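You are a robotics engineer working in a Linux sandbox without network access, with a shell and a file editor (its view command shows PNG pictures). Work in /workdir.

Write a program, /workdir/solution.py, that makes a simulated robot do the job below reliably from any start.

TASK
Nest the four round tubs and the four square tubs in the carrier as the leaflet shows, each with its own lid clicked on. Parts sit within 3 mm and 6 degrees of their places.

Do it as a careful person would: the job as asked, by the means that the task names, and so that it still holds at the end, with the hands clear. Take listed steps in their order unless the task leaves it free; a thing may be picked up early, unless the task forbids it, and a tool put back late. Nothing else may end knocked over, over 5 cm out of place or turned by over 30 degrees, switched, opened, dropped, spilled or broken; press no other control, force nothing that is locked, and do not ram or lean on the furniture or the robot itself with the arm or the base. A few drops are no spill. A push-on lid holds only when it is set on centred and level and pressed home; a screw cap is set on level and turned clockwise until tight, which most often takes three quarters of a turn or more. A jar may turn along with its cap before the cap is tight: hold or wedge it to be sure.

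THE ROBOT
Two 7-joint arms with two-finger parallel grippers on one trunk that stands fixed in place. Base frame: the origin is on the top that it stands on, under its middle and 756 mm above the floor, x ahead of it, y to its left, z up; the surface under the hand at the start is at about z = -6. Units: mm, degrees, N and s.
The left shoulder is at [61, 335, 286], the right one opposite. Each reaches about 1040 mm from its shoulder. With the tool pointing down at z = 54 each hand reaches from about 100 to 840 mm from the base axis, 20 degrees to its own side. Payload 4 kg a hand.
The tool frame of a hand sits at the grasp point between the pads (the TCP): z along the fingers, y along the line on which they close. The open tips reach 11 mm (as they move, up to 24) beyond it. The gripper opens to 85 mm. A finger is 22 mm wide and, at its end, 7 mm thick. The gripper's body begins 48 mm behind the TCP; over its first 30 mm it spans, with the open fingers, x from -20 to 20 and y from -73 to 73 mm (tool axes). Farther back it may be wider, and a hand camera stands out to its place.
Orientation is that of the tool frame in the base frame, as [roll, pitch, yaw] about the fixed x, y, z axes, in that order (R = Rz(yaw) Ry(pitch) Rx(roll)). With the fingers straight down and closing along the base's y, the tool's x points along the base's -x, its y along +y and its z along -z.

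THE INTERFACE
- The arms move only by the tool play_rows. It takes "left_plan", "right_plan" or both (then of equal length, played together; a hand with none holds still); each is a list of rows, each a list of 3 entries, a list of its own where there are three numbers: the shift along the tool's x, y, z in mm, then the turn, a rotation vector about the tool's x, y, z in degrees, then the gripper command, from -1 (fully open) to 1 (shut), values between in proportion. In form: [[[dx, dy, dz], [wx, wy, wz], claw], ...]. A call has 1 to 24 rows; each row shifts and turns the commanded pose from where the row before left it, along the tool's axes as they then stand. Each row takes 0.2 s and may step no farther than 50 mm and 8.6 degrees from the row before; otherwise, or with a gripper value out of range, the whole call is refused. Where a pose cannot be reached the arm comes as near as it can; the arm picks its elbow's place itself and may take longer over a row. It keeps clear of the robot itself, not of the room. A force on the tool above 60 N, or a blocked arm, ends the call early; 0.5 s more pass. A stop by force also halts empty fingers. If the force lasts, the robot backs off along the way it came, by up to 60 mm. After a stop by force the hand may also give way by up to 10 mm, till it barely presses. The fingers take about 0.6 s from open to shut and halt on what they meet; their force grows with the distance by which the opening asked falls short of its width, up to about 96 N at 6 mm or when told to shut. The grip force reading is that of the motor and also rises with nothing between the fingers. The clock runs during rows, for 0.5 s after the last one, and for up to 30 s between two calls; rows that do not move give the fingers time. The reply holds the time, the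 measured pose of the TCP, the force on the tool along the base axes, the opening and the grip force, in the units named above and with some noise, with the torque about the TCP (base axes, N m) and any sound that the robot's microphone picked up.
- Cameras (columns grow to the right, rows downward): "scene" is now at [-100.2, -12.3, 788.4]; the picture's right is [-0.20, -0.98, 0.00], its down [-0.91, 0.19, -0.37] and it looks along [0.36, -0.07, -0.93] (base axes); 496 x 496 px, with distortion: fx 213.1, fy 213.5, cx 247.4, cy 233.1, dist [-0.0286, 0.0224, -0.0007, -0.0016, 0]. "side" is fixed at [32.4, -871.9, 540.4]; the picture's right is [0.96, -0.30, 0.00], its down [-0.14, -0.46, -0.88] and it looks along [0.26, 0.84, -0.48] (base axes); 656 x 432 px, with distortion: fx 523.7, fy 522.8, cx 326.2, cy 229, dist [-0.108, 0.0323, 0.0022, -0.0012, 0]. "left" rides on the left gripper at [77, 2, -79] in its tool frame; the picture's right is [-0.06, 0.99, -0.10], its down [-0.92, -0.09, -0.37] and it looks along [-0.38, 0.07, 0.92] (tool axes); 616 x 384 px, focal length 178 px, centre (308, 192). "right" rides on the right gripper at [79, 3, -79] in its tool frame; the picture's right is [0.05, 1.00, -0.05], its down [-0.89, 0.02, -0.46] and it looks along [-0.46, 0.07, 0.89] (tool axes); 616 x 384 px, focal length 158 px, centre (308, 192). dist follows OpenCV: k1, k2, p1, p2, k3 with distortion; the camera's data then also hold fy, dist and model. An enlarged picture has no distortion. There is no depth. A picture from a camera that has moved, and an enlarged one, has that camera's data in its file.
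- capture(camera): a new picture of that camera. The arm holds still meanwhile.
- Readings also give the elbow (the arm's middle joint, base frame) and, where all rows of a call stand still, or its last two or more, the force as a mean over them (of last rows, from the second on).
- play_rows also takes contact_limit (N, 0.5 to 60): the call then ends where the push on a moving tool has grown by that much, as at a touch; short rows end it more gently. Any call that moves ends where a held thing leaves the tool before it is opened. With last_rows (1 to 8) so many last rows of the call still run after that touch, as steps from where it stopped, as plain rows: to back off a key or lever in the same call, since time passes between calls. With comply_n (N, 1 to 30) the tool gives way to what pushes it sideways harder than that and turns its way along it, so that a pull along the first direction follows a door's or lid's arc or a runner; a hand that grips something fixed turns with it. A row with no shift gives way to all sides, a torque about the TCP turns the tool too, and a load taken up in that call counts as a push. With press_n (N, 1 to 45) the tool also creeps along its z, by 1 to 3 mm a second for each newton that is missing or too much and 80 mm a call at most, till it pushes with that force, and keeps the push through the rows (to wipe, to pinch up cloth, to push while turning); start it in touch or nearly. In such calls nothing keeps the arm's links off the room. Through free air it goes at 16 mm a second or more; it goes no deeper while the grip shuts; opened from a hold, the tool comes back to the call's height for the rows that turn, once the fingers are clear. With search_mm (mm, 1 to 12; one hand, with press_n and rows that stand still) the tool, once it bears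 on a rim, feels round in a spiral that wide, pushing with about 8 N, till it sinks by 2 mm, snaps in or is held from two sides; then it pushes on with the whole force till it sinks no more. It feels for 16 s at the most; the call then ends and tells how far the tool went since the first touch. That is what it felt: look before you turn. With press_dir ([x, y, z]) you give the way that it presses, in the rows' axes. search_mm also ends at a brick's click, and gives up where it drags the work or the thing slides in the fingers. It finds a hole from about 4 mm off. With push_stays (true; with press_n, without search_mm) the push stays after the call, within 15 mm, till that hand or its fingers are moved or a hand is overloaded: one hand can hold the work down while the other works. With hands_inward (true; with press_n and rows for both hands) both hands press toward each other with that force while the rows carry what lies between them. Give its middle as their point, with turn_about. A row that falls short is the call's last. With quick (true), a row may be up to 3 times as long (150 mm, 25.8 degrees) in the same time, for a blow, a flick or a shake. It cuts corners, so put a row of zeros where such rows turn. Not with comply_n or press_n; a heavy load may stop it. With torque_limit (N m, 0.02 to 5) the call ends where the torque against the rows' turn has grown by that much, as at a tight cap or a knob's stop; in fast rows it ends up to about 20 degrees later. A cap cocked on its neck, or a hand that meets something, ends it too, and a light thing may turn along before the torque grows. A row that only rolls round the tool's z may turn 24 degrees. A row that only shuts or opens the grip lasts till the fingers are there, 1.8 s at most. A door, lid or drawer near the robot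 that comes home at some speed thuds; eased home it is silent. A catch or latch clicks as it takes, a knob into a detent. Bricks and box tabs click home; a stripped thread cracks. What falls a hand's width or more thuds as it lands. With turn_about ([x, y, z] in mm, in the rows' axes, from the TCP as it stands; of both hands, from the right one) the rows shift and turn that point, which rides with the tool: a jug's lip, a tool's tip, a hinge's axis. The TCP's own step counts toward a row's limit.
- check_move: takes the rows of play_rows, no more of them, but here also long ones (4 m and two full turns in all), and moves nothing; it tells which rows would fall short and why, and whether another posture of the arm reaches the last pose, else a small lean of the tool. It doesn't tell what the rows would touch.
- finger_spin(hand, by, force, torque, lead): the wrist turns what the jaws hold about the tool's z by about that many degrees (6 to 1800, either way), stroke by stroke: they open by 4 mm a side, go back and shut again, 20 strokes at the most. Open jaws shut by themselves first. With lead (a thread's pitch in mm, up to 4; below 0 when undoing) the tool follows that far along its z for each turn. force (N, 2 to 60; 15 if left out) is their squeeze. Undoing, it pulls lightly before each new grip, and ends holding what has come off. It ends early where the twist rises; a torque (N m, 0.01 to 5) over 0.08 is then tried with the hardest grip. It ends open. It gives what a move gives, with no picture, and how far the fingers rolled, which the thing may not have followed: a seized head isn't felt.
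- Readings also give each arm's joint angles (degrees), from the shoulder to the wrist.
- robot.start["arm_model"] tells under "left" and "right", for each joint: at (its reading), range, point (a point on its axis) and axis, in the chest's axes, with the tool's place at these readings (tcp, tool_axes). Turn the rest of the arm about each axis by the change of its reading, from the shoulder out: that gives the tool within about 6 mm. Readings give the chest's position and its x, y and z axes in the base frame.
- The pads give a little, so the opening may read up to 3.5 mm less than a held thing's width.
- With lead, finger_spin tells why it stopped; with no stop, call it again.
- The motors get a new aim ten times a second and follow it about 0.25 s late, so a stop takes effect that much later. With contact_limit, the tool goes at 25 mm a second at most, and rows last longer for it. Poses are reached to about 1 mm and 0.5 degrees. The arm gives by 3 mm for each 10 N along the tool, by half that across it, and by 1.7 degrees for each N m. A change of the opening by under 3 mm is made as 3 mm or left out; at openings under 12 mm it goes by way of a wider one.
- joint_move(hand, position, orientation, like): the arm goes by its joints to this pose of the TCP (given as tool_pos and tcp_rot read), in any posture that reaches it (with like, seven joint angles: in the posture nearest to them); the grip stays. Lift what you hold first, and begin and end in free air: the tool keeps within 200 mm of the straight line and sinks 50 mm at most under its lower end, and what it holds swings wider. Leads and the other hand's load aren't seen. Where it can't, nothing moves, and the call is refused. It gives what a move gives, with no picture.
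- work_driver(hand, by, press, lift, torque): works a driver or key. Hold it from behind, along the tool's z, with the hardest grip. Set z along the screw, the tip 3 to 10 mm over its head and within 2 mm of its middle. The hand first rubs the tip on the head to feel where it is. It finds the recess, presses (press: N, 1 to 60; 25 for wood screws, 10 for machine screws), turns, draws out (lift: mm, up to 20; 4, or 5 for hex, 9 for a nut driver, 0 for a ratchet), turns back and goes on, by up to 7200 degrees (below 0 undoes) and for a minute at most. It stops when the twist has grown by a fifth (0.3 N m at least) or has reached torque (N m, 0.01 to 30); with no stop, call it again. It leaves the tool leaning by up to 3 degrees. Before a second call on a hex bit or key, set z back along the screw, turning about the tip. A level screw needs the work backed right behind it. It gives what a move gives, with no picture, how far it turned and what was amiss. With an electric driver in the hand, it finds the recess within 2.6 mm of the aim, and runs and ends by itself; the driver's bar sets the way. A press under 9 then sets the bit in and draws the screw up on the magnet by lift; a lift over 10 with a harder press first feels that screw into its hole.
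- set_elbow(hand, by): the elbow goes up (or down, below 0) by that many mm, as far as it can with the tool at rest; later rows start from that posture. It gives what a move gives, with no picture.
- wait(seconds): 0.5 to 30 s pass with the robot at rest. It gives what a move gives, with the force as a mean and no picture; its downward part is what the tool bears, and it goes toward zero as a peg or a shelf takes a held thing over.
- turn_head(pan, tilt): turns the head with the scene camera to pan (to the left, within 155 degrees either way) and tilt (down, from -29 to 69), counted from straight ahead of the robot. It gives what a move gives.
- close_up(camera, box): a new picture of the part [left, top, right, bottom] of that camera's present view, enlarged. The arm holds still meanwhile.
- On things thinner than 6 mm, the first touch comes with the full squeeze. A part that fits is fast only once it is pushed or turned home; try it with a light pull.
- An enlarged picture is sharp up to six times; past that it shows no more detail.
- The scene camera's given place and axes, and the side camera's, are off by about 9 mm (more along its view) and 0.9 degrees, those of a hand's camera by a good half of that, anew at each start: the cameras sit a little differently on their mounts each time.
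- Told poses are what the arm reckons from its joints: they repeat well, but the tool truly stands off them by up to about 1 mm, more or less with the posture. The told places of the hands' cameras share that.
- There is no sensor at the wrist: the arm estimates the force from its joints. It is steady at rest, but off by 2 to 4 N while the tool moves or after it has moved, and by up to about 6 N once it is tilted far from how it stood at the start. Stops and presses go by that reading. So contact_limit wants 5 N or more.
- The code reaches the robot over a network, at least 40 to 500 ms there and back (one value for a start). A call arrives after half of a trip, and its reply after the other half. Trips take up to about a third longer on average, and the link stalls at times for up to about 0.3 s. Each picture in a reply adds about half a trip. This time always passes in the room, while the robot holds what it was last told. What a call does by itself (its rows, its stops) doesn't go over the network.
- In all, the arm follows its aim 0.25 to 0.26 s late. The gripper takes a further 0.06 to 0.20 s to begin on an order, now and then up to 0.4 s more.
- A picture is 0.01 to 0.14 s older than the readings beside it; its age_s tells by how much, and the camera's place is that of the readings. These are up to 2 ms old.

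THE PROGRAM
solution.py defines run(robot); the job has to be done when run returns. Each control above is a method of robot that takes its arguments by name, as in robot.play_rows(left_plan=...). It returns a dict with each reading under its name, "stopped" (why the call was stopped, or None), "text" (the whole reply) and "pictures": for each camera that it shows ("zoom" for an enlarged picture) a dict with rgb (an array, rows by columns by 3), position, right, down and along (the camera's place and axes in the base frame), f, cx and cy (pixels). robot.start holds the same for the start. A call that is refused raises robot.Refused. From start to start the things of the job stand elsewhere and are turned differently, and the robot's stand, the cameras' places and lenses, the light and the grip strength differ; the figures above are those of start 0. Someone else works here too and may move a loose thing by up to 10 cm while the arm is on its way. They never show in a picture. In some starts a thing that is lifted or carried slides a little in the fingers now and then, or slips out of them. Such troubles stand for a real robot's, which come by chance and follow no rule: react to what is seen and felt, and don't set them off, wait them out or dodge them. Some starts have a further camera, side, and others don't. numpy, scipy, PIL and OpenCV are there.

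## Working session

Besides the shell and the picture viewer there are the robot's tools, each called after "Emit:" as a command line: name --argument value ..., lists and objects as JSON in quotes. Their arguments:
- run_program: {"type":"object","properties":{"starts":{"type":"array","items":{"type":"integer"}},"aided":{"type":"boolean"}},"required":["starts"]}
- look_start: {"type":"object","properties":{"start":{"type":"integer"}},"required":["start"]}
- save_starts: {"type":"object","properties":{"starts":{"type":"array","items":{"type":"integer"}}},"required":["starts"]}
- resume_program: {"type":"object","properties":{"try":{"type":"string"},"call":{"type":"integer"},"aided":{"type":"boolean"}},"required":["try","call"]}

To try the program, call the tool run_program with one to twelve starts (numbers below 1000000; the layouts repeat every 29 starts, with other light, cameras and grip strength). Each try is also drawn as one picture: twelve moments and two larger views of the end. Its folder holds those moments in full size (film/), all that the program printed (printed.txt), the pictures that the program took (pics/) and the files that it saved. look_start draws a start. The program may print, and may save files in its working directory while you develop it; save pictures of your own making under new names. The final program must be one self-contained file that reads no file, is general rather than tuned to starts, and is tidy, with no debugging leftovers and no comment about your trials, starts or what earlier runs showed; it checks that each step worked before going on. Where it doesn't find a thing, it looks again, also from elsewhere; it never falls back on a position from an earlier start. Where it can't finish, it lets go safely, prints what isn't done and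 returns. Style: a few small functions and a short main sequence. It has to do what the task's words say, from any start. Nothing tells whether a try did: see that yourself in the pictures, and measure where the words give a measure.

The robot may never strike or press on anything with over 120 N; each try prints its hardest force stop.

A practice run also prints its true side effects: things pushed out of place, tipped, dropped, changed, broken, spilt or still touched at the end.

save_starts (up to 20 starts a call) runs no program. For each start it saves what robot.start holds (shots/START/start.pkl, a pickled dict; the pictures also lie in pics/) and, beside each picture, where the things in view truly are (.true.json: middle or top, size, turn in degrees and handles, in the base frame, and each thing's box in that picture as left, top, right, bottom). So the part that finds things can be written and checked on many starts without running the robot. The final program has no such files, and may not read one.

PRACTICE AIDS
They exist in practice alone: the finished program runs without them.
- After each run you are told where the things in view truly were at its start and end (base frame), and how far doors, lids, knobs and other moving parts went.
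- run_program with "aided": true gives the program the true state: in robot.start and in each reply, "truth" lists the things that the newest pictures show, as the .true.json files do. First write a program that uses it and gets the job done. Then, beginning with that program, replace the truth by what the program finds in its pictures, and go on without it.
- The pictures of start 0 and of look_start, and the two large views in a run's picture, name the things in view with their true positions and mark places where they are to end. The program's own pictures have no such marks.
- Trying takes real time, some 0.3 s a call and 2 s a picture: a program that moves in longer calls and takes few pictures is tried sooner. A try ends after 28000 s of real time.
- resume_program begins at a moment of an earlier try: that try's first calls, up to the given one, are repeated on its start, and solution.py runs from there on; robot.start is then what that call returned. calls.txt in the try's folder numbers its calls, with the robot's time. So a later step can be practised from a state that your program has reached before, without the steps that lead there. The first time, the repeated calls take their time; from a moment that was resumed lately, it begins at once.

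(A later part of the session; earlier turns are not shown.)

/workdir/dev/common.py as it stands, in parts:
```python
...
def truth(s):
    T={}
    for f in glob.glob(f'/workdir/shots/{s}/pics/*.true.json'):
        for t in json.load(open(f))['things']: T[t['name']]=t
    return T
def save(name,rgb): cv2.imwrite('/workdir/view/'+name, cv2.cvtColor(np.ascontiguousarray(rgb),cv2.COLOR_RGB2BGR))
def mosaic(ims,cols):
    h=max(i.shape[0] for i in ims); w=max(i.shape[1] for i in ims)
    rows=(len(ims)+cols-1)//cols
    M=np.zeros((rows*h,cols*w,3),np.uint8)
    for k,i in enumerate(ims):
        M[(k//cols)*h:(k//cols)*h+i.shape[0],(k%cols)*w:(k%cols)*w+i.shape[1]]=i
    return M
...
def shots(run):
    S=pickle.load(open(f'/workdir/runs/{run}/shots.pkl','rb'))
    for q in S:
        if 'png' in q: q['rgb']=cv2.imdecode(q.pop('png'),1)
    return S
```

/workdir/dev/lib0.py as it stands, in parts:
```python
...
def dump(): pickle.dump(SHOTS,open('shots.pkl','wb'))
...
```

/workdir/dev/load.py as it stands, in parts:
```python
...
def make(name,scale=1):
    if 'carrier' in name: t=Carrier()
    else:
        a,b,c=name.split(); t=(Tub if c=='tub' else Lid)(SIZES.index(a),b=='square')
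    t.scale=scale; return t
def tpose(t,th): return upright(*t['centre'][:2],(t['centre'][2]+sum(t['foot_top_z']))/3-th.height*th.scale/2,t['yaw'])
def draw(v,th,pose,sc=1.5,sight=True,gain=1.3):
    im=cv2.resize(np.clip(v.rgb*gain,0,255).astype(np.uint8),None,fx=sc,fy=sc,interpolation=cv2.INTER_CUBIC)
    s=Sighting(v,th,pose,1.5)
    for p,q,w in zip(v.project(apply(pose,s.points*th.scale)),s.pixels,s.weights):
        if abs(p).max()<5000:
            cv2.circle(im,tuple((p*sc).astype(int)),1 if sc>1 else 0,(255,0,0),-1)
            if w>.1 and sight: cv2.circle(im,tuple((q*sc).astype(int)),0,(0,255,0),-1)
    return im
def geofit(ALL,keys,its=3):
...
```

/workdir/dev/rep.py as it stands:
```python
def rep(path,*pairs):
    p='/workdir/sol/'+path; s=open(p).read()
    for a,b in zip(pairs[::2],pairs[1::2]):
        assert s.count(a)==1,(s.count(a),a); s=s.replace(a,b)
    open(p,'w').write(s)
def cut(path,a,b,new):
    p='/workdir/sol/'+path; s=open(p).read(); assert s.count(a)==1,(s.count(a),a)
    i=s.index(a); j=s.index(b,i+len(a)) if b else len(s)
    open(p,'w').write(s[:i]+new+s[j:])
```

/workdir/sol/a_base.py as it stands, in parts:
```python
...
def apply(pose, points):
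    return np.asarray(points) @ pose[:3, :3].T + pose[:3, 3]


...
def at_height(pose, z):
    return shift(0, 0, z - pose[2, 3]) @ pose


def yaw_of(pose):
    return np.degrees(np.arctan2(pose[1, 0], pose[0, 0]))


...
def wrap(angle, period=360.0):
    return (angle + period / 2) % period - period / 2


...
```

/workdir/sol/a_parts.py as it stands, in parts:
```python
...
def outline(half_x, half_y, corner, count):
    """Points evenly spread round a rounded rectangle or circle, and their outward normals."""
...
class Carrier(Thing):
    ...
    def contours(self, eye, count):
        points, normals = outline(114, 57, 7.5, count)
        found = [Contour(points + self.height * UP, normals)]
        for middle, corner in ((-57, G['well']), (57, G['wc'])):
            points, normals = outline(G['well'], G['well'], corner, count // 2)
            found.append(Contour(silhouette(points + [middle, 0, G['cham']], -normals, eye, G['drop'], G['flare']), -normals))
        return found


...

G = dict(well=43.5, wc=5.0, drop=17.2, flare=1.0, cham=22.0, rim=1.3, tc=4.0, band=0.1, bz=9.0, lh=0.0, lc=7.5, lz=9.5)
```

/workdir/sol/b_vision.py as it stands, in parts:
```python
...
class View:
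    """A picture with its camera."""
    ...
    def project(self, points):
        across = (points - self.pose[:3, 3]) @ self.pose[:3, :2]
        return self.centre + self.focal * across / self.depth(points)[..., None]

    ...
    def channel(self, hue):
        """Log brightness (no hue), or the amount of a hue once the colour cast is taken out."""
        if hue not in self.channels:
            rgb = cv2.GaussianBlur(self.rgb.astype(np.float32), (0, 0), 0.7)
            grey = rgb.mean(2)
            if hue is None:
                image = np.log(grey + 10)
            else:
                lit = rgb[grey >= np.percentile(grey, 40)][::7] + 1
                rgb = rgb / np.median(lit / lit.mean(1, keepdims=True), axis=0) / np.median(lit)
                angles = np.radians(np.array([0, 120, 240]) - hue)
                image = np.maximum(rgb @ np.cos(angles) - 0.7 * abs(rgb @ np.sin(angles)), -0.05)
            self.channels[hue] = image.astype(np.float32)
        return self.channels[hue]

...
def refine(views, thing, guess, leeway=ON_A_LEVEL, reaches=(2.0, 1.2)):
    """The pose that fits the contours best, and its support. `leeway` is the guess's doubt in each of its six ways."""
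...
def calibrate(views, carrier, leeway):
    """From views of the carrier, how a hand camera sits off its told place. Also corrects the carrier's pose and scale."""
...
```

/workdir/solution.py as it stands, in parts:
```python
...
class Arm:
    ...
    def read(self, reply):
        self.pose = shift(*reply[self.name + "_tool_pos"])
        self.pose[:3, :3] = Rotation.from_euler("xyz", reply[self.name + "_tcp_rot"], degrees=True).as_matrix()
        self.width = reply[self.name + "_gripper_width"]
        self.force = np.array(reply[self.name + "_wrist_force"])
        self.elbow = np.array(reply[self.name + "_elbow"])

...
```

```bash
cd /workdir && sed -n '/^def run/,/^# ====/p' solution.py | head -80; cat dev/geo.py; cat > /tmp/a.py <<'E'
exec(open('/workdir/dev/load.py').read())
S=shots('009_start0')
for i,q in enumerate(S): print(i,q['hand'],q['part'],q.get('tp'),q.get('trot'),round(q['f']),q['rgb'].shape)
print(S[-1]['truth'])
print(pickle.load(open('/tmp/cal.pkl','rb')))
E
python3 /tmp/a.py | cut -c1-1500 | head -60
```

```text
def run(robot):
    arms=[Arm(robot,n) for n in('left','right')]
    T=robot.truth
    c=T['tub carrier']; C=np.array(c['centre'][:2]+[c['foot_top_z'][1]])
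    P=np.array([t['centre'] for n,t in T.items() if 'carrier' not in n])
    trays=[P[P[:,1]>C[1]],P[P[:,1]<C[1]]]
    def az(A,p): return np.degrees(np.arctan2(p[1]-A.shoulder[1],p[0]-A.shoulder[0]))
    def park(i):
        A=arms[i]; p=trays[i].mean(0); p=p+unit(p-C)*120; p[2]=300
        p[1]=max(p[1],330) if i==0 else min(p[1],-100)
        p[0]=max(p[0],300)
        A.travel(A.within_reach(tool_pose(p,az(A,p))),280)
    for i in (0,1):
        A=arms[i]; park(1-i); h=az(A,C); A.jaws(0)
        for dh,z,back in((-90,260,30),(-90,150,60),(0,150,0),(0,150,100),(90,150,60),(90,260,30)):
            p=tool_pose([C[0],C[1],z],h+dh)@shift(-back,0,0)
            A.travel(A.within_reach(p),150); A.look(C,135)
        g=tool_pose([C[0],C[1],C[2]+24+15],h)
        if A.reaches(g):
            A.travel(g,150); A.line(shift(0,0,-25)@g,step=2,contact_limit=6); robot.wait(seconds=.5); print('touch',A.pose[:3,3],A.force,C)
        p=trays[i].mean(0); h=az(A,p)
        for dh in (60,-60):
            A.travel(A.within_reach(tool_pose([p[0],p[1],250],h+dh)),200); A.look(np.r_[p[:2],50],190); A.look()
        for n,t in T.items():
            if 'carrier' not in n and (t['centre'][1]>C[1])==(i==0):
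                g=A.within_reach(tool_pose(t['centre'][:2]+[165],h-60))
                A.travel(g,165); A.look(np.r_[t['centre'][:2],t['foot_top_z'][1]],t['size'][0]*.7+15)

# ================= development recorder (never part of the final program)
def run(robot):
    global _R
    _R=_Rec(robot); t0=_time.time(); c0=_time.process_time()
    try: _run(_R)
    except Exception: print(_tb.format_exc()); raise
    finally:
        _pickle.dump(_R.shots,open('shots.pkl','wb')); print('real %.0f cpu %.0f pics %d'%(_time.time()-t0,_time.process_time()-c0,len(_R.shots)))
import sys; sys.path.insert(0,'/workdir/dev')
from common import *
from scipy.spatial.transform import Rotation as Rot
from scipy.optimize import least_squares
from scipy.ndimage import gaussian_filter1d, map_coordinates
def fixed(pic,x):
    R=np.array([pic['right'],pic['down'],pic['along']]).T
    q=dict(pic); q['position']=pic['position']+R@x[:3]; R2=R@Rot.from_rotvec(x[3:6],degrees=True).as_matrix()
    q['right'],q['down'],q['along']=R2.T
    if len(x)>6: q['f']=pic['f']*(1+x[6]/100)
    return q
def rect(a,b,r,n):
    P=[];N=[]
    for t in np.linspace(-1,1,n):
        P+=[[a,t*(b-r)],[-a,t*(b-r)],[t*(a-r),b],[t*(a-r),-b]]; N+=[[1,0],[-1,0],[0,1],[0,-1]]
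    return np.array(P),np.array(N,float)
def circ(a,n):
    t=np.arange(n)*2*np.pi/n; N=np.c_[np.cos(t),np.sin(t)]; return a*N,N
def place(P,N,x,y,z,yaw):
    c,s=np.cos(np.radians(yaw)),np.sin(np.radians(yaw)); R=np.array([[c,s,0],[-s,c,0]])
    return P@R+[x,y,z],N@R
def prof(pic,img,P,N,t):
    uv=proj(pic,P[:,None]+N[:,None]*t[None,:,None])
    return map_coordinates(img,[uv[...,1]-.5,uv[...,0]-.5],order=1,cval=np.nan),uv
def calib(S,c0,z):
    x=np.r_[np.zeros(14),c0]
    def model(x): return place(*rect(x[17]/2,x[18]/2,12,25),x[14],x[15],z,x[16])
    def cam(p,x): return fixed(p,x[:7] if p['hand']=='left' else x[7:14])
    for reach in(12,6,3,1.5,1):
        obs=[]
        for p in S:
            rgb=cv2.GaussianBlur(p['rgb'].astype(float),(0,0),1); q=cam(p,x)
            img=rgb.mean(2) if reach<2 else (rgb[...,0]+rgb[...,1])/2-rgb[...,2]
            P,N=model(x); t=np.arange(-reach-2,reach+2,.05); v,uv=prof(q,img,P,N,t)
            g=-gaussian_filter1d(v,8 if reach<2 else 20,axis=1,order=1)[:,40:-40]; ok=np.isfinite(g).all(1); k=np.nan_to_num(g).argmax(1)+40
            T=np.cross([0,0,1],N); tt=proj(q,P+T*.1)-proj(q,P); n=np.c_[tt[:,1],-tt[:,0]]; n/=np.linalg.norm(n,axis=1)[:,None]
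            obs.append((p,ok,uv[np.arange(len(k)),k],n))
        def res(x): return np.concatenate([((proj(cam(p,x),model(x)[0])-u)*n).sum(1)[ok] for p,ok,u,n in obs])
        r=least_squares(res,x,loss='cauchy',f_scale=reach/3); x=r.x
    print(np.median(abs(r.fun)),x.round(2).tolist())
    return x,cam
if __name__=='__main__':
    S=pickle.load(open('runs/008_start9/shots.pkl','rb'))
    x,cam=calib(S[:8],[276,31,-116,220,110],14.)
    pickle.dump(x,open('/tmp/x9.pkl','wb'))
    import matplotlib; print('mpl')
0 left None [442.5, 125.0, 337.0] [-180.0, 0.0, 180.0] 178 (384, 616, 3)
1 right None [487.8, -239.0, 325.8] [180.0, 0.0, 180.0] 158 (384, 616, 3)
2 left None [359.7, -59.7, 259.8] [-179.9, -0.1, -145.8] 429 (384, 616, 3)
3 left None [384.5, -41.1, 149.9] [-180.0, -0.1, -145.8] 289 (384, 616, 3)
4 left None [335.0, -76.0, 149.6] [-180.0, 0.1, -55.9] 322 (384, 616, 3)
5 left None [279.1, 7.1, 150.7] [-180.0, 0.0, -55.9] 324 (384, 616, 3)
6 left None [285.1, -110.2, 149.5] [-179.7, -0.1, 34.1] 289 (384, 616, 3)
7 left None [309.6, -91.6, 260.5] [179.8, -0.1, 34.1] 429 (384, 616, 3)
8 left None [364.3, 207.8, 250.0] [179.9, -0.1, 38.0] 284 (384, 616, 3)
9 left None [364.3, 207.8, 250.0] [179.9, -0.1, 38.0] 178 (384, 616, 3)
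10 left None [362.6, 206.3, 249.3] [-180.0, -0.1, -82.5] 282 (384, 616, 3)
11 left None [362.6, 206.3, 249.3] [-180.0, -0.1, -82.5] 178 (384, 616, 3)
12 left None [428.4, 114.8, 164.9] [179.8, 0.2, -81.8] 765 (384, 616, 3)
13 left None [339.4, 134.5, 164.8] [-179.6, -0.2, -82.3] 578 (384, 616, 3)
14 left None [235.4, 136.1, 165.7] [179.9, 0.0, -82.1] 450 (384, 616, 3)
15 left None [323.4, 326.0, 165.3] [179.7, 0.0, -82.1] 968 (384, 616, 3)
16 left None [427.3, 288.4, 164.8] [-179.9, 0.1, -82.1] 974 (384, 616, 3)
17 left None [446.6, 211.7, 164.9] [-179.8, 0.1, -82.1] 781 (384, 616, 3)
18 left None [340.2, 236.9, 165.5] [180.0, -0.1, -82.1] 655 (384, 616, 3)
19 right None [314.6, -53.9, 259.5] [-180.0, 0.1, -47.0] 397 (384, 616, 3)
20 right None [294.4, -32.4, 149.3] [179.9, 0.1, -47.5] 281 (384, 616, 3)
21 right None [336.1, -76.4, 151.6] [179.9, -0.2, 42.5] 311 (384, 616, 3)
22 right None [261.2, -143.1, 149.5] [179.8, -0.1, 43.0] 312 (384, 616, 3)
23 right None [375.8, -120.3, 149.7] [-179.6, -0.3, 132.4] 281 (384, 616, 3)
24 right None [354.0, -98.6, 259.8] [180.0, 0.1, 132.9] 398 (384, 616, 3)
25 right None [342.4, -349.1, 250.7] [180.0, 0.2, 56.3] 262 (384, 616, 3)
26 right None [342.4, -349.1, 250.7] [180.0, 0.2, 56.3] 158 (384, 616, 3)
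27 right None [339.9, -349.8, 250.0] [179.9, 0.0, -64.1] 262 (384, 616, 3)
28 right None [339.9, -349.8, 250.0] [179.9, 0.0, -64.1] 158 (384, 616, 3)
29 right None [425.0, -453.5, 166.2] [-179.8, 0.1, -64.0] 948 (384, 616, 3)
30 right None [431.3, -261.9, 163.6] [-179.8, 0.1, -64.0] 751 (384, 616, 3)
31 right None [311.9, -265.3, 166.6] [179.5, -0.2, -64.0] 574 (384, 616, 3)
32 right None [251.3, -272.5, 164.2] [-179.8, -0.1, -64.1] 462 (384, 616, 3)
33 right None [313.2, -440.7, 164.0] [-179.9, 0.2, -63.4] 948 (384, 616, 3)
34 right None [431.2, -334.4, 165.3] [-180.0, 0.0, -64.0] 760 (384, 616, 3)
35 right None [351.8, -370.0, 165.3] [-179.9, 0.0, -64.1] 634 (384, 616, 3)
36 right None [250.7, -392.5, 164.7] [-180.0, 0.0, -64.1] 558 (384, 616, 3)
{'tub carrier': {'name': 'tub carrier', 'centre': [335.0, -76.0, 6.0], 'size': [228.0, 114.0, 24.0], 'yaw': -31.0, 'tilt': 0, 'foot_top_z': [-6.0, 18.0]}, 'tiny round tub': {'name': 'tiny round tub', 'centre': [425.0, -454.0, 28.0], 'size': [40.0, 40.0, 26.0], 'yaw': -17.0, 'tilt': 0, 'foot_top_z': [15.0, 41.0]}, 'small round tub': {'name': 'small round tub', 'centre': [431.0, -261.0, 38.0], 'size': [56.0, 56.0, 46.0], 'yaw': -29.0, 'tilt': 0, 'foot_top_z': [15.0, 60.0]}, 'medium round tub': {'name': 'medium round tub', 'centre': [312.0, -266.0, 47.0], 'size': [72.0, 72.0, 65.0], 'yaw': 97.0, 'tilt': 0, 'foot_top_z': [15.0, 80.0]}, 'large round tub': {'name': 'large round tub', 'centre': [221.0, -281.0, 57.0], 'size': [88.0, 88.0, 85.0], 'yaw': -105.0, 'tilt': 0, 'foot_top_z': [15.0, 99.0]}, 'tiny square tub': {'name': 'tiny square tub', 'centre': [312.0, -441.0, 28.0], 'size': [40.0, 40.0, 26.0], 'yaw': 135.0, 'tilt': 0, 'foot_top_z': [15.0, 41.0]}, 'small square tub': {'name': 'small square tub', 'centre': [428.0, 115.0, 38.0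], 'size': [56.0, 56.0, 46.0], 'yaw': -44.0, 'tilt': 0, 'foot_top_z': [15.0, 60.0]}, 'medium square tub': {'name': 'medium square tub', 'centre': [340.0, 134.0, 47.0], 'size': [72.0, 72.0, 65.0], 'yaw': -174.0, 'tilt': 0, 'foot_top_z': [15.0, 80.0]}, 'large square tub': {'name': 'large square tub', 'centre': [235.0, 136.0, 57.0], 'size': [88.0, 88.0, 85.0], 'yaw': 5.0, 'tilt': 0, 'foot_top_z': [15.0, 99.0]}, 'tiny round lid': {'name': 'tiny round lid', 
{(0, 'left'): (array([ 1.47, -0.83,  5.5 , -0.14,  0.35,  0.29]), np.float64(1.0058589270782161), array([[  0.86,   0.52,   0.  , 335.35],
       [ -0.52,   0.86,  -0.  , -75.4 ],
       [ -0.  ,  -0.  ,   1.  ,  -6.2 ],
       [  0.  ,   0.  ,   0.  ,   1.  ]])), (0, 'right'): (array([-0.37,  1.42, -8.24,  0.55,  0.26, -0.41]), np.float64(1.003793463581454), array([[  0.86,   0.52,  -0.  , 335.17],
       [ -0.52,   0.86,   0.  , -75.54],
       [  0.  ,  -0.  ,   1.  ,  -6.2 ],
       [  0.  ,   0.  ,   0.  ,   1.  ]])), (2, 'left'): (array([ 4.48, -1.23, -4.23, -0.09, -0.76,  0.37]), np.float64(1.019408230159344), array([[  0.94,   0.33,   0.  , 285.33],
       [ -0.33,   0.94,  -0.  , 256.68],
       [ -0.  ,  -0.  ,   1.  ,  -4.62],
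       [  0.  ,   0.  ,   0.  ,   1.  ]])), (2, 'right'): (array([ 4.46, -5.04, -5.74,  0.03, -0.01, -0.02]), np.float64(1.0206218532402362), array([[  0.95,   0.32,   0.  , 284.97],
       [ -0.32,   0.95,  -0.  , 256.28],
       [ -0.  ,   0.  ,   1.  ,  -4.62],
       [  0.  ,   0.  ,   0.  ,   1.  ]])), (5, 'left'): (array([-0.98, -2.13, -9.79,  0.37,  0.13,  0.43]), np.float64(1.007687065570314), array([[ -0.05,   1.  ,   0.  , 258.9 ],
       [ -1.  ,  -0.05,   0.  , 273.48],
       [  0.  ,  -0.  ,   1.  ,  -1.31],
       [  0.  ,   0.  ,   0.  ,   1.  ]])), (5, 'right'): (array([-5.29,  1.61, -8.22, -0.51, -0.23, -0.09]), np.float64(1.007098079047844), array([[ -0.05,   1.  ,  -0.  , 258.44],
       [ -1.  ,  -0.05,   0.  , 273.75],
       [  0.  ,   0.  ,   1.  ,  -1.31],
       [  0.  ,   0.  ,   0.  ,   1.  ]])), (6, 'left'): (array([ 6.44, -2.16,  2.9 ,  0.54, -0.21,  0.15]), np.float64(1.0133369047829348), array([[ -0.83,   0.56,   0.  , 274.05],
       [ -0.56,  -0.83,   0.  , 371.45],
       [  0.  ,   0.  ,   1.  ,  -8.52],
       [  0.  ,   0.  ,   0.  ,   1.  ]])), (6, 'right'): (array([-2.59,  0.97, -9.84, -0.62,  0.46,  0.01]), np.float64(1.0184810300652307), array([[ -0.83,   0.56,   0.  , 273.2 ],
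```

```bash
cd /workdir && cat >> dev/load.py <<'E'
def true_scale(T):
    ss=np.arange(.88,1.12,.0002); ok=np.zeros(len(ss))
    for n,t in T.items():
        if not n.endswith(('tub','lid','carrier')): continue
        th=make(n); nom=[228,114,24] if 'carrier' in n else [2*th.half,2*th.half,th.height]
        if 'lid' in n: continue
        for a,b in zip(nom,t['size']): ok+=abs(a*ss-b)<=.501
    return ss[ok==ok.max()].mean()
E
cat > /tmp/a.py <<'E'
exec(open('/workdir/dev/load.py').read())
S=shots('009_start0')
save('a.png',mosaic([np.clip(S[i]['rgb']*1.2,0,255).astype(np.uint8) for i in (4,5,8,12,13,14,15,18,32,29,35,36)],3))
for s in range(29): print(s,round(true_scale(truth(s)),4),end='; ')
E
python3 /tmp/a.py
```

```text
0 1.001; 1 1.038; 2 1.0182; 3 1.0544; 4 0.9269; 5 1.0032; 6 1.0142; 7 1.056; 8 0.9314; 9 0.9636; 10 0.9298; 11 0.9369; 12 1.0182; 13 0.9298; 14 0.9269; 15 1.0182; 16 0.9533; 17 0.9298; 18 0.9682; 19 1.001; 20 1.0214; 21 1.0128; 22 0.9391; 23 0.9649; 24 1.0276; 25 0.9284; 26 0.9456; 27 0.944; 28 0.9761; 
```

View /workdir/view/a.png

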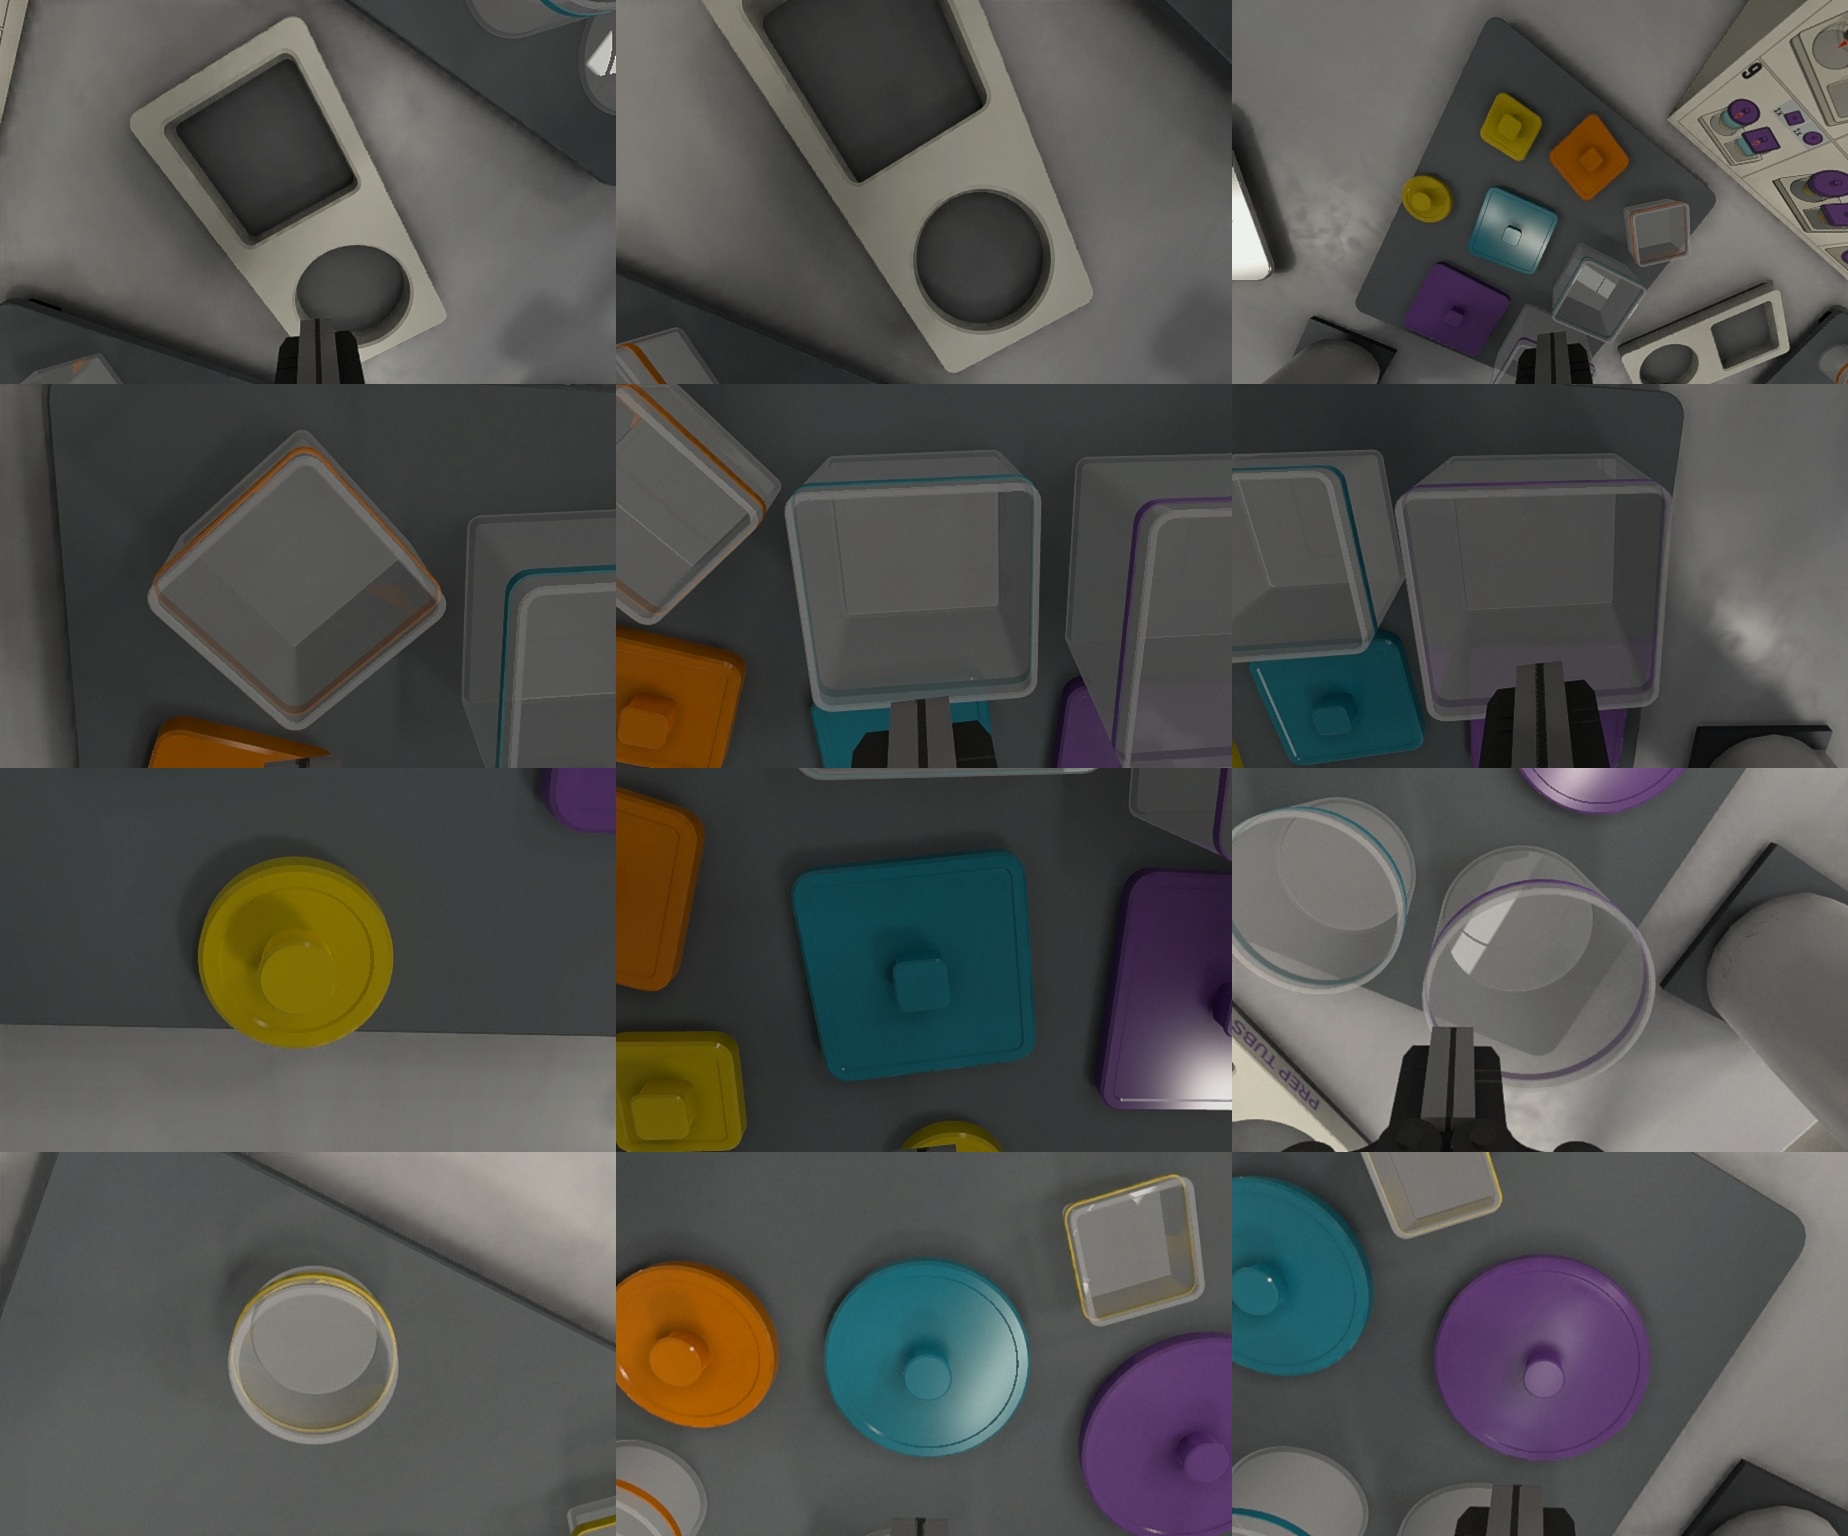

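```bash
cd /workdir && cat > /tmp/a.py <<'E'
exec(open('/workdir/dev/load.py').read())
S=shots('009_start0'); q=S[5]
cal=pickle.load(open('/tmp/cal.pkl','rb'))
ims=[]
for st,i in((0,5),(0,4),(13,5),(13,3)):
    S=shots(f'009_start{st}'); q=S[i]
    e,s,P=cal[st,'left']; v=View(q,e)
    u,w=np.meshgrid(np.arange(-120,120,.25),np.arange(-60,60,.25))
    pts=apply(P,np.stack([u,-w,0*u+24],-1)*s)
    m=(v.project(pts)-.5).astype(np.float32)
    im=np.clip(cv2.remap(v.rgb,m,None,cv2.INTER_CUBIC)*1.6,0,255).astype(np.uint8)
    for x in range(-120,120,10): im[236:244,(x+120)*4]=(255,0,0)
    for y in range(-60,60,10): im[(y+60)*4,248:256]=(255,0,0); im[(y+60)*4,704:712]=(255,0,0)
    ims.append(im)
save('a.png',mosaic(ims,2))
E
python3 /tmp/a.py
```

```text
(no output)
```

View /workdir/view/a.png

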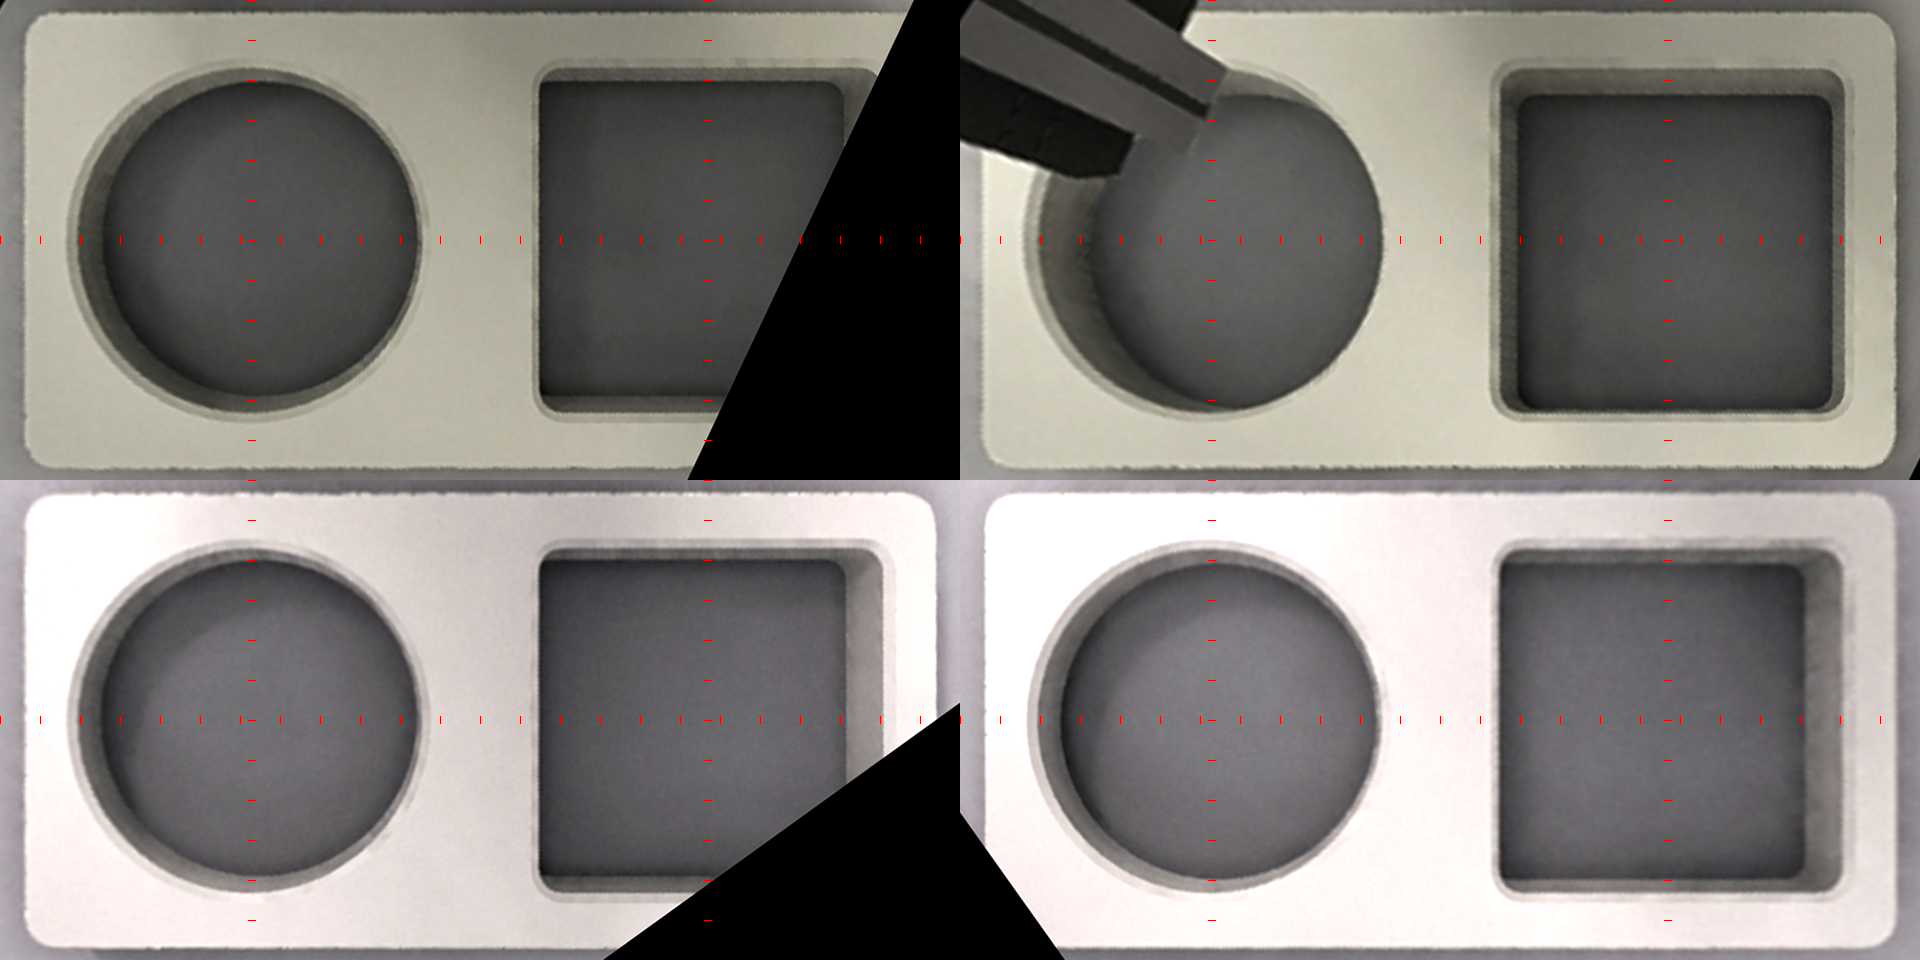

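```bash
cd /workdir && PYTHONPATH=dev python3 - <<'E'
from rep import *
rep('b_vision.py','image = np.log(grey + 10)','image = grey / (cv2.blur(cv2.blur(grey, (41, 41)), (41, 41)) + 10)','"""Log brightness (no hue), or','"""Brightness against the surroundings (no hue), or')
rep('a_parts.py',"well=43.5, wc=5.0, drop=17.2, flare=1.0, cham=22.0","well=43.3, wc=6.2, drop=17.2, flare=0.0, cham=22.0")
E
cat > dev/cal.py <<'E'
exec(open('/workdir/dev/load.py').read())
import time
def docal():
    cal={};ALL=[]
    for st in (0,2,5,6,10,13,24):
        S=shots(f'009_start{st}')[2:]; T=truth(st); s=true_scale(T); t=S[-1]['truth']['tub carrier']
        for h in('left','right'):
            V=[View(q) for q in S if q['hand']==h][:6]
            C=make('carrier',s); C.pose=tpose(t,C); P=C.pose; t0=time.time()
            e,sup=calibrate(V,C,(20,20,.3,.01,.01,5,.05))
            print(st,h,e,'sup %.2f dL %.2f'%(sup,(C.scale-s)*228),(C.pose-P)[:3,3],'%.2f t%.1f'%(wrap(yaw_of(C.pose)-t['yaw']),time.time()-t0))
            cal[st,h]=(e,C.scale,C.pose); ALL+=[(v,C) for v in V]
    pickle.dump(cal,open('/tmp/cal.pkl','wb')); return ALL
if __name__=='__main__':
    ALL=docal()
    geofit(ALL,['well','wc','drop','cham'])
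E
python3 dev/cal.py
```

```text
0 left [ 1.71 -0.84  5.55 -0.1   0.33  0.19] sup 0.46 dL 0.54 [0.32 0.57 0.03] -0.07 t1.1
0 right [-0.38  1.03 -7.73  0.51  0.23 -0.34] sup 0.44 dL -0.37 [ 0.13  0.45 -0.02] -0.07 t1.1
2 left [ 4.5  -1.14 -4.51 -0.06 -0.71  0.24] sup 0.50 dL 0.04 [-0.88 -0.37 -0.06] -0.06 t1.1
2 right [ 4.99 -4.83 -5.53  0.1  -0.01 -0.3 ] sup 0.46 dL -0.21 [-1.35 -0.66 -0.02] 0.38 t1.1
5 left [-0.47 -2.91 -9.09  0.3   0.16 -0.07] sup 0.39 dL -0.14 [ 0.81 -0.42 -0.01] 0.34 t1.1
5 right [-5.63  1.89 -8.9  -0.49 -0.12 -0.19] sup 0.48 dL 0.96 [ 0.44 -0.16  0.03] 0.08 t1.1
6 left [ 6.69 -2.6   3.13  0.5  -0.24  0.09] sup 0.48 dL -0.44 [0.07 0.47 0.  ] -0.16 t1.0
6 right [-2.67 -0.23 -8.45 -0.68  0.54 -0.08] sup 0.47 dL -0.65 [-0.73  0.58 -0.02] 0.45 t1.1
10 left [-0.25  1.88 -3.92 -0.22 -0.05 -0.23] sup 0.45 dL -0.30 [-0.31  0.04 -0.  ] -0.37 t1.0
10 right [ 1.13  1.72 -7.73 -0.19  0.17 -0.61] sup 0.42 dL 0.70 [-0.08  0.66 -0.02] 0.40 t1.0
13 left [ 5.3  -0.54  3.36  0.56  0.05  0.21] sup 0.45 dL -0.47 [ 0.8  -0.03  0.03] 0.23 t1.0
13 right [ 2.41  0.61  7.43 -0.61 -0.35 -0.36] sup 0.44 dL -0.05 [0.7  0.11 0.03] 0.15 t1.0
24 left [ 4.33 -2.6  -1.2  -0.56 -0.34 -0.14] sup 0.43 dL 0.29 [-0.36 -0.2  -0.01] 0.41 t1.1
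24 right [-3.15 -4.04 -9.39  0.01  0.15  0.06] sup 0.46 dL -0.64 [-0.29  0.48 -0.01] 0.51 t1.1
['well', 'wc', 'drop', 'cham'] [42.69  6.18 15.54 23.58] 0.518545
['well', 'wc', 'drop', 'cham'] [42.62  6.15 15.   23.37] 0.52498907
['well', 'wc', 'drop', 'cham'] [42.61  6.16 14.96 23.35] 0.52491206
```

```bash
cd /workdir && PYTHONPATH=dev python3 - <<'E'
from rep import *
rep('a_parts.py',"well=43.3, wc=6.2, drop=17.2, flare=0.0, cham=22.0","well=42.6, wc=6.2, drop=15, flare=0.0, cham=23.35")
E
python3 dev/cal.py; PYTHONPATH=dev python3 - <<'E'
from rep import *
rep('a_parts.py',"well=42.6, wc=6.2, drop=15, flare=0.0, cham=23.35","well=43.3, wc=6.2, drop=0, flare=0.0, cham=22")
E
python3 dev/cal.py
```

```text
0 left [ 1.35 -0.82  5.58 -0.13  0.38  0.28] sup 0.56 dL 0.51 [0.41 0.57 0.04] -0.12 t1.0
0 right [-0.29  1.29 -8.06  0.53  0.25 -0.43] sup 0.54 dL 0.03 [ 0.16  0.44 -0.05] 0.01 t1.1
2 left [ 4.47 -1.17 -4.67 -0.12 -0.77  0.39] sup 0.58 dL 0.11 [-0.68 -0.3  -0.04] -0.21 t1.1
2 right [ 4.48 -5.05 -5.99  0.   -0.01 -0.04] sup 0.53 dL 0.14 [-1.07 -0.74 -0.03] 0.12 t1.1
5 left [-1.03 -2.18 -9.43  0.38  0.12  0.52] sup 0.46 dL 0.20 [ 0.82 -0.47 -0.01] -0.23 t1.1
5 right [-5.34  1.85 -8.59 -0.5  -0.21 -0.12] sup 0.59 dL 0.73 [ 0.4  -0.27  0.05] -0.04 t1.1
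6 left [ 6.44 -2.46  3.27  0.52 -0.19  0.12] sup 0.57 dL -0.51 [0.04 0.44 0.  ] -0.15 t1.1
6 right [-2.43  0.71 -8.93 -0.56  0.42  0.08] sup 0.55 dL 0.03 [-0.79  0.33 -0.01] 0.24 t1.1
10 left [-0.37  1.95 -4.24 -0.25 -0.03 -0.21] sup 0.55 dL 0.01 [-0.34  0.08 -0.  ] -0.37 t1.0
10 right [ 1.12  2.04 -7.84 -0.16  0.18 -0.61] sup 0.49 dL 0.86 [-0.06  0.74 -0.05] 0.40 t1.0
13 left [ 5.3  -0.11  2.9   0.59  0.02  0.3 ] sup 0.55 dL 0.04 [ 0.82 -0.05  0.03] 0.14 t1.1
13 right [ 2.47  0.89  7.3  -0.57 -0.33 -0.44] sup 0.53 dL 0.16 [0.73 0.12 0.04] 0.24 t1.0
24 left [ 4.51 -2.55 -1.43 -0.59 -0.39 -0.13] sup 0.52 dL 0.52 [-0.38 -0.21 -0.03] 0.38 t1.1
24 right [-2.85 -3.91 -9.68 -0.    0.11  0.02] sup 0.55 dL -0.29 [-0.34  0.45 -0.  ] 0.54 t1.1
['well', 'wc', 'drop', 'cham'] [42.53  6.08 14.67 23.44] 0.5449442
['well', 'wc', 'drop', 'cham'] [42.53  6.05 14.64 23.43] 0.5424615
['well', 'wc', 'drop', 'cham'] [42.53  6.05 14.64 23.43] 0.5425835
0 left [ 1.49 -1.13  6.5  -0.11  0.34  0.26] sup 0.51 dL 0.08 [-0.4   0.99  0.03] -0.10 t1.2
0 right [-0.52  1.   -7.46  0.53  0.27 -0.34] sup 0.50 dL -0.38 [-0.79  1.01 -0.03] -0.07 t1.1
2 left [ 4.79 -0.53 -5.32  0.01 -0.78  0.27] sup 0.55 dL 1.57 [-1.44 -0.15 -0.05] -0.13 t1.2
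2 right [ 4.72 -5.27 -5.13  0.05 -0.04 -0.08] sup 0.50 dL 0.08 [-1.79 -0.38 -0.  ] 0.15 t1.2
5 left [ -0.85  -3.07 -10.71   0.25   0.33  -0.42] sup 0.43 dL 1.31 [ 0.81 -0.01 -0.02] 0.72 t1.2
5 right [-5.75  1.59 -7.93 -0.46 -0.09 -0.1 ] sup 0.49 dL 0.35 [ 0.45 -0.05  0.02] 0.01 t1.3
6 left [ 6.98 -2.61  3.4   0.53 -0.3   0.16] sup 0.51 dL -0.58 [ 0.12  0.49 -0.  ] -0.25 t1.3
6 right [-2.37  0.21 -8.47 -0.58  0.41  0.05] sup 0.46 dL -0.42 [-0.8   0.44 -0.  ] 0.24 t1.3
10 left [-0.04  1.9  -3.53 -0.19 -0.11 -0.21] sup 0.50 dL -0.40 [-0.25 -0.04 -0.01] -0.41 t1.2
10 right [ 1.    1.4  -7.19 -0.16 -0.11  0.25] sup 0.47 dL 0.35 [-0.11  0.67 -0.05] -0.49 t1.2
13 left [ 5.02 -0.19  3.96  0.71  0.08  0.31] sup 0.50 dL -0.65 [0.25 0.02 0.02] 0.17 t1.2
13 right [ 2.25  0.94  7.4  -0.53 -0.34 -0.29] sup 0.48 dL 0.47 [-0.04  0.19  0.02] 0.10 t1.3
24 left [ 4.61 -2.72 -1.02 -0.57 -0.42 -0.11] sup 0.44 dL 0.21 [-0.33 -0.21 -0.01] 0.35 t1.3
24 right [-3.15 -4.07 -8.81  0.04  0.15  0.04] sup 0.48 dL -1.01 [-0.22  0.51 -0.01] 0.53 t1.3
['well', 'wc', 'drop', 'cham'] [43.15  6.79 -0.   23.35] 0.51715076
['well', 'wc', 'drop', 'cham'] [43.1   6.79 -0.55 23.66] 0.5191232
['well', 'wc', 'drop', 'cham'] [43.09  6.8  -0.43 23.75] 0.5198369
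```

```bash
cd /workdir && PYTHONPATH=dev python3 - <<'E'
from rep import *
rep('a_parts.py',"well=43.3, wc=6.2, drop=0, flare=0.0, cham=22, ","",
"((-57, G['well']), (57, G['wc']))","((-57, 42.55), (57, 6.1))","outline(G['well'], G['well'],","outline(42.55, 42.55,",
"G['cham']], -normals, eye, G['drop'], G['flare'])","23.4], -normals, eye, 14.7)")
E
python3 dev/cal.py >/dev/null 2>&1
cat >> dev/load.py <<'E'
def hovers(starts=(0,2,5,6,10,13,24)):
    cal=pickle.load(open('/tmp/cal.pkl','rb')); out=[]
    for st in starts:
        S=shots(f'009_start{st}')[2:]; T=S[0]['truth']; s=true_scale(truth(st)); cy=T['tub carrier']['centre'][1]
        for i,h in enumerate(('left','right')):
            Q=[q for q in S if q['hand']==h][10:]
            N=[n for n,t in T.items() if 'carrier' not in n and (t['centre'][1]>cy)==(i==0)]
            zs=np.mean([tpose(T[n],make(n,s))[2,3] for n in N])
            for q,n in zip(Q,N):
                th=make(n,s); th.true=th.pose=at_height(tpose(T[n],th),zs); th.st=st; th.h=h; out.append((View(q,cal[st,h][0]),th))
    return out
E
cat > /tmp/a.py <<'E'
exec(open('/workdir/dev/load.py').read())
H=hovers()
for kind,keys in((Tub,['rim','tc','band','bz']),(Lid,['lh','lc','lz'])):
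    A=[(v,t) for v,t in H if isinstance(t,kind)]
    for it in range(3):
        for v,t in A: t.pose,t.sup=refine([v],t,t.pose)
        geofit(A,keys,1)
    D=np.array([[*(t.pose-t.true)[:2,3],wrap(yaw_of(t.pose)-yaw_of(t.true)),t.sup] for v,t in A]); print(D.mean(0),D.std(0),abs(D).max(0),D[:,3].min())
H0=[x for x in H if x[1].st==0]
save('a.png',mosaic([draw(v,t,t.pose,1.5) for v,t in [H0[i] for i in (0,2,3,6,7,10)]],2))
E
python3 /tmp/a.py
```

```text
['rim', 'tc', 'band', 'bz'] [1.03 4.33 0.13 8.94] 0.8158404
['rim', 'tc', 'band', 'bz'] [1.02 4.4  0.13 8.92] 0.8183244
['rim', 'tc', 'band', 'bz'] [1.02 4.4  0.14 8.92] 0.8162553
[-0.46 -0.04 -0.04  0.82] [0.65 0.49 0.27 0.09] [2.24 1.08 0.76 0.93] 0.5718576908111572
['lh', 'lc', 'lz'] [-0.16  7.89  9.48] 0.85929215
['lh', 'lc', 'lz'] [-0.16  7.91  9.41] 0.8631942
['lh', 'lc', 'lz'] [-0.15  7.92  9.36] 0.8628993
[-0.06  0.04  0.09  0.86] [0.72 0.48 0.35 0.07] [1.79 1.19 1.12 0.95] 0.6784881353378296
```

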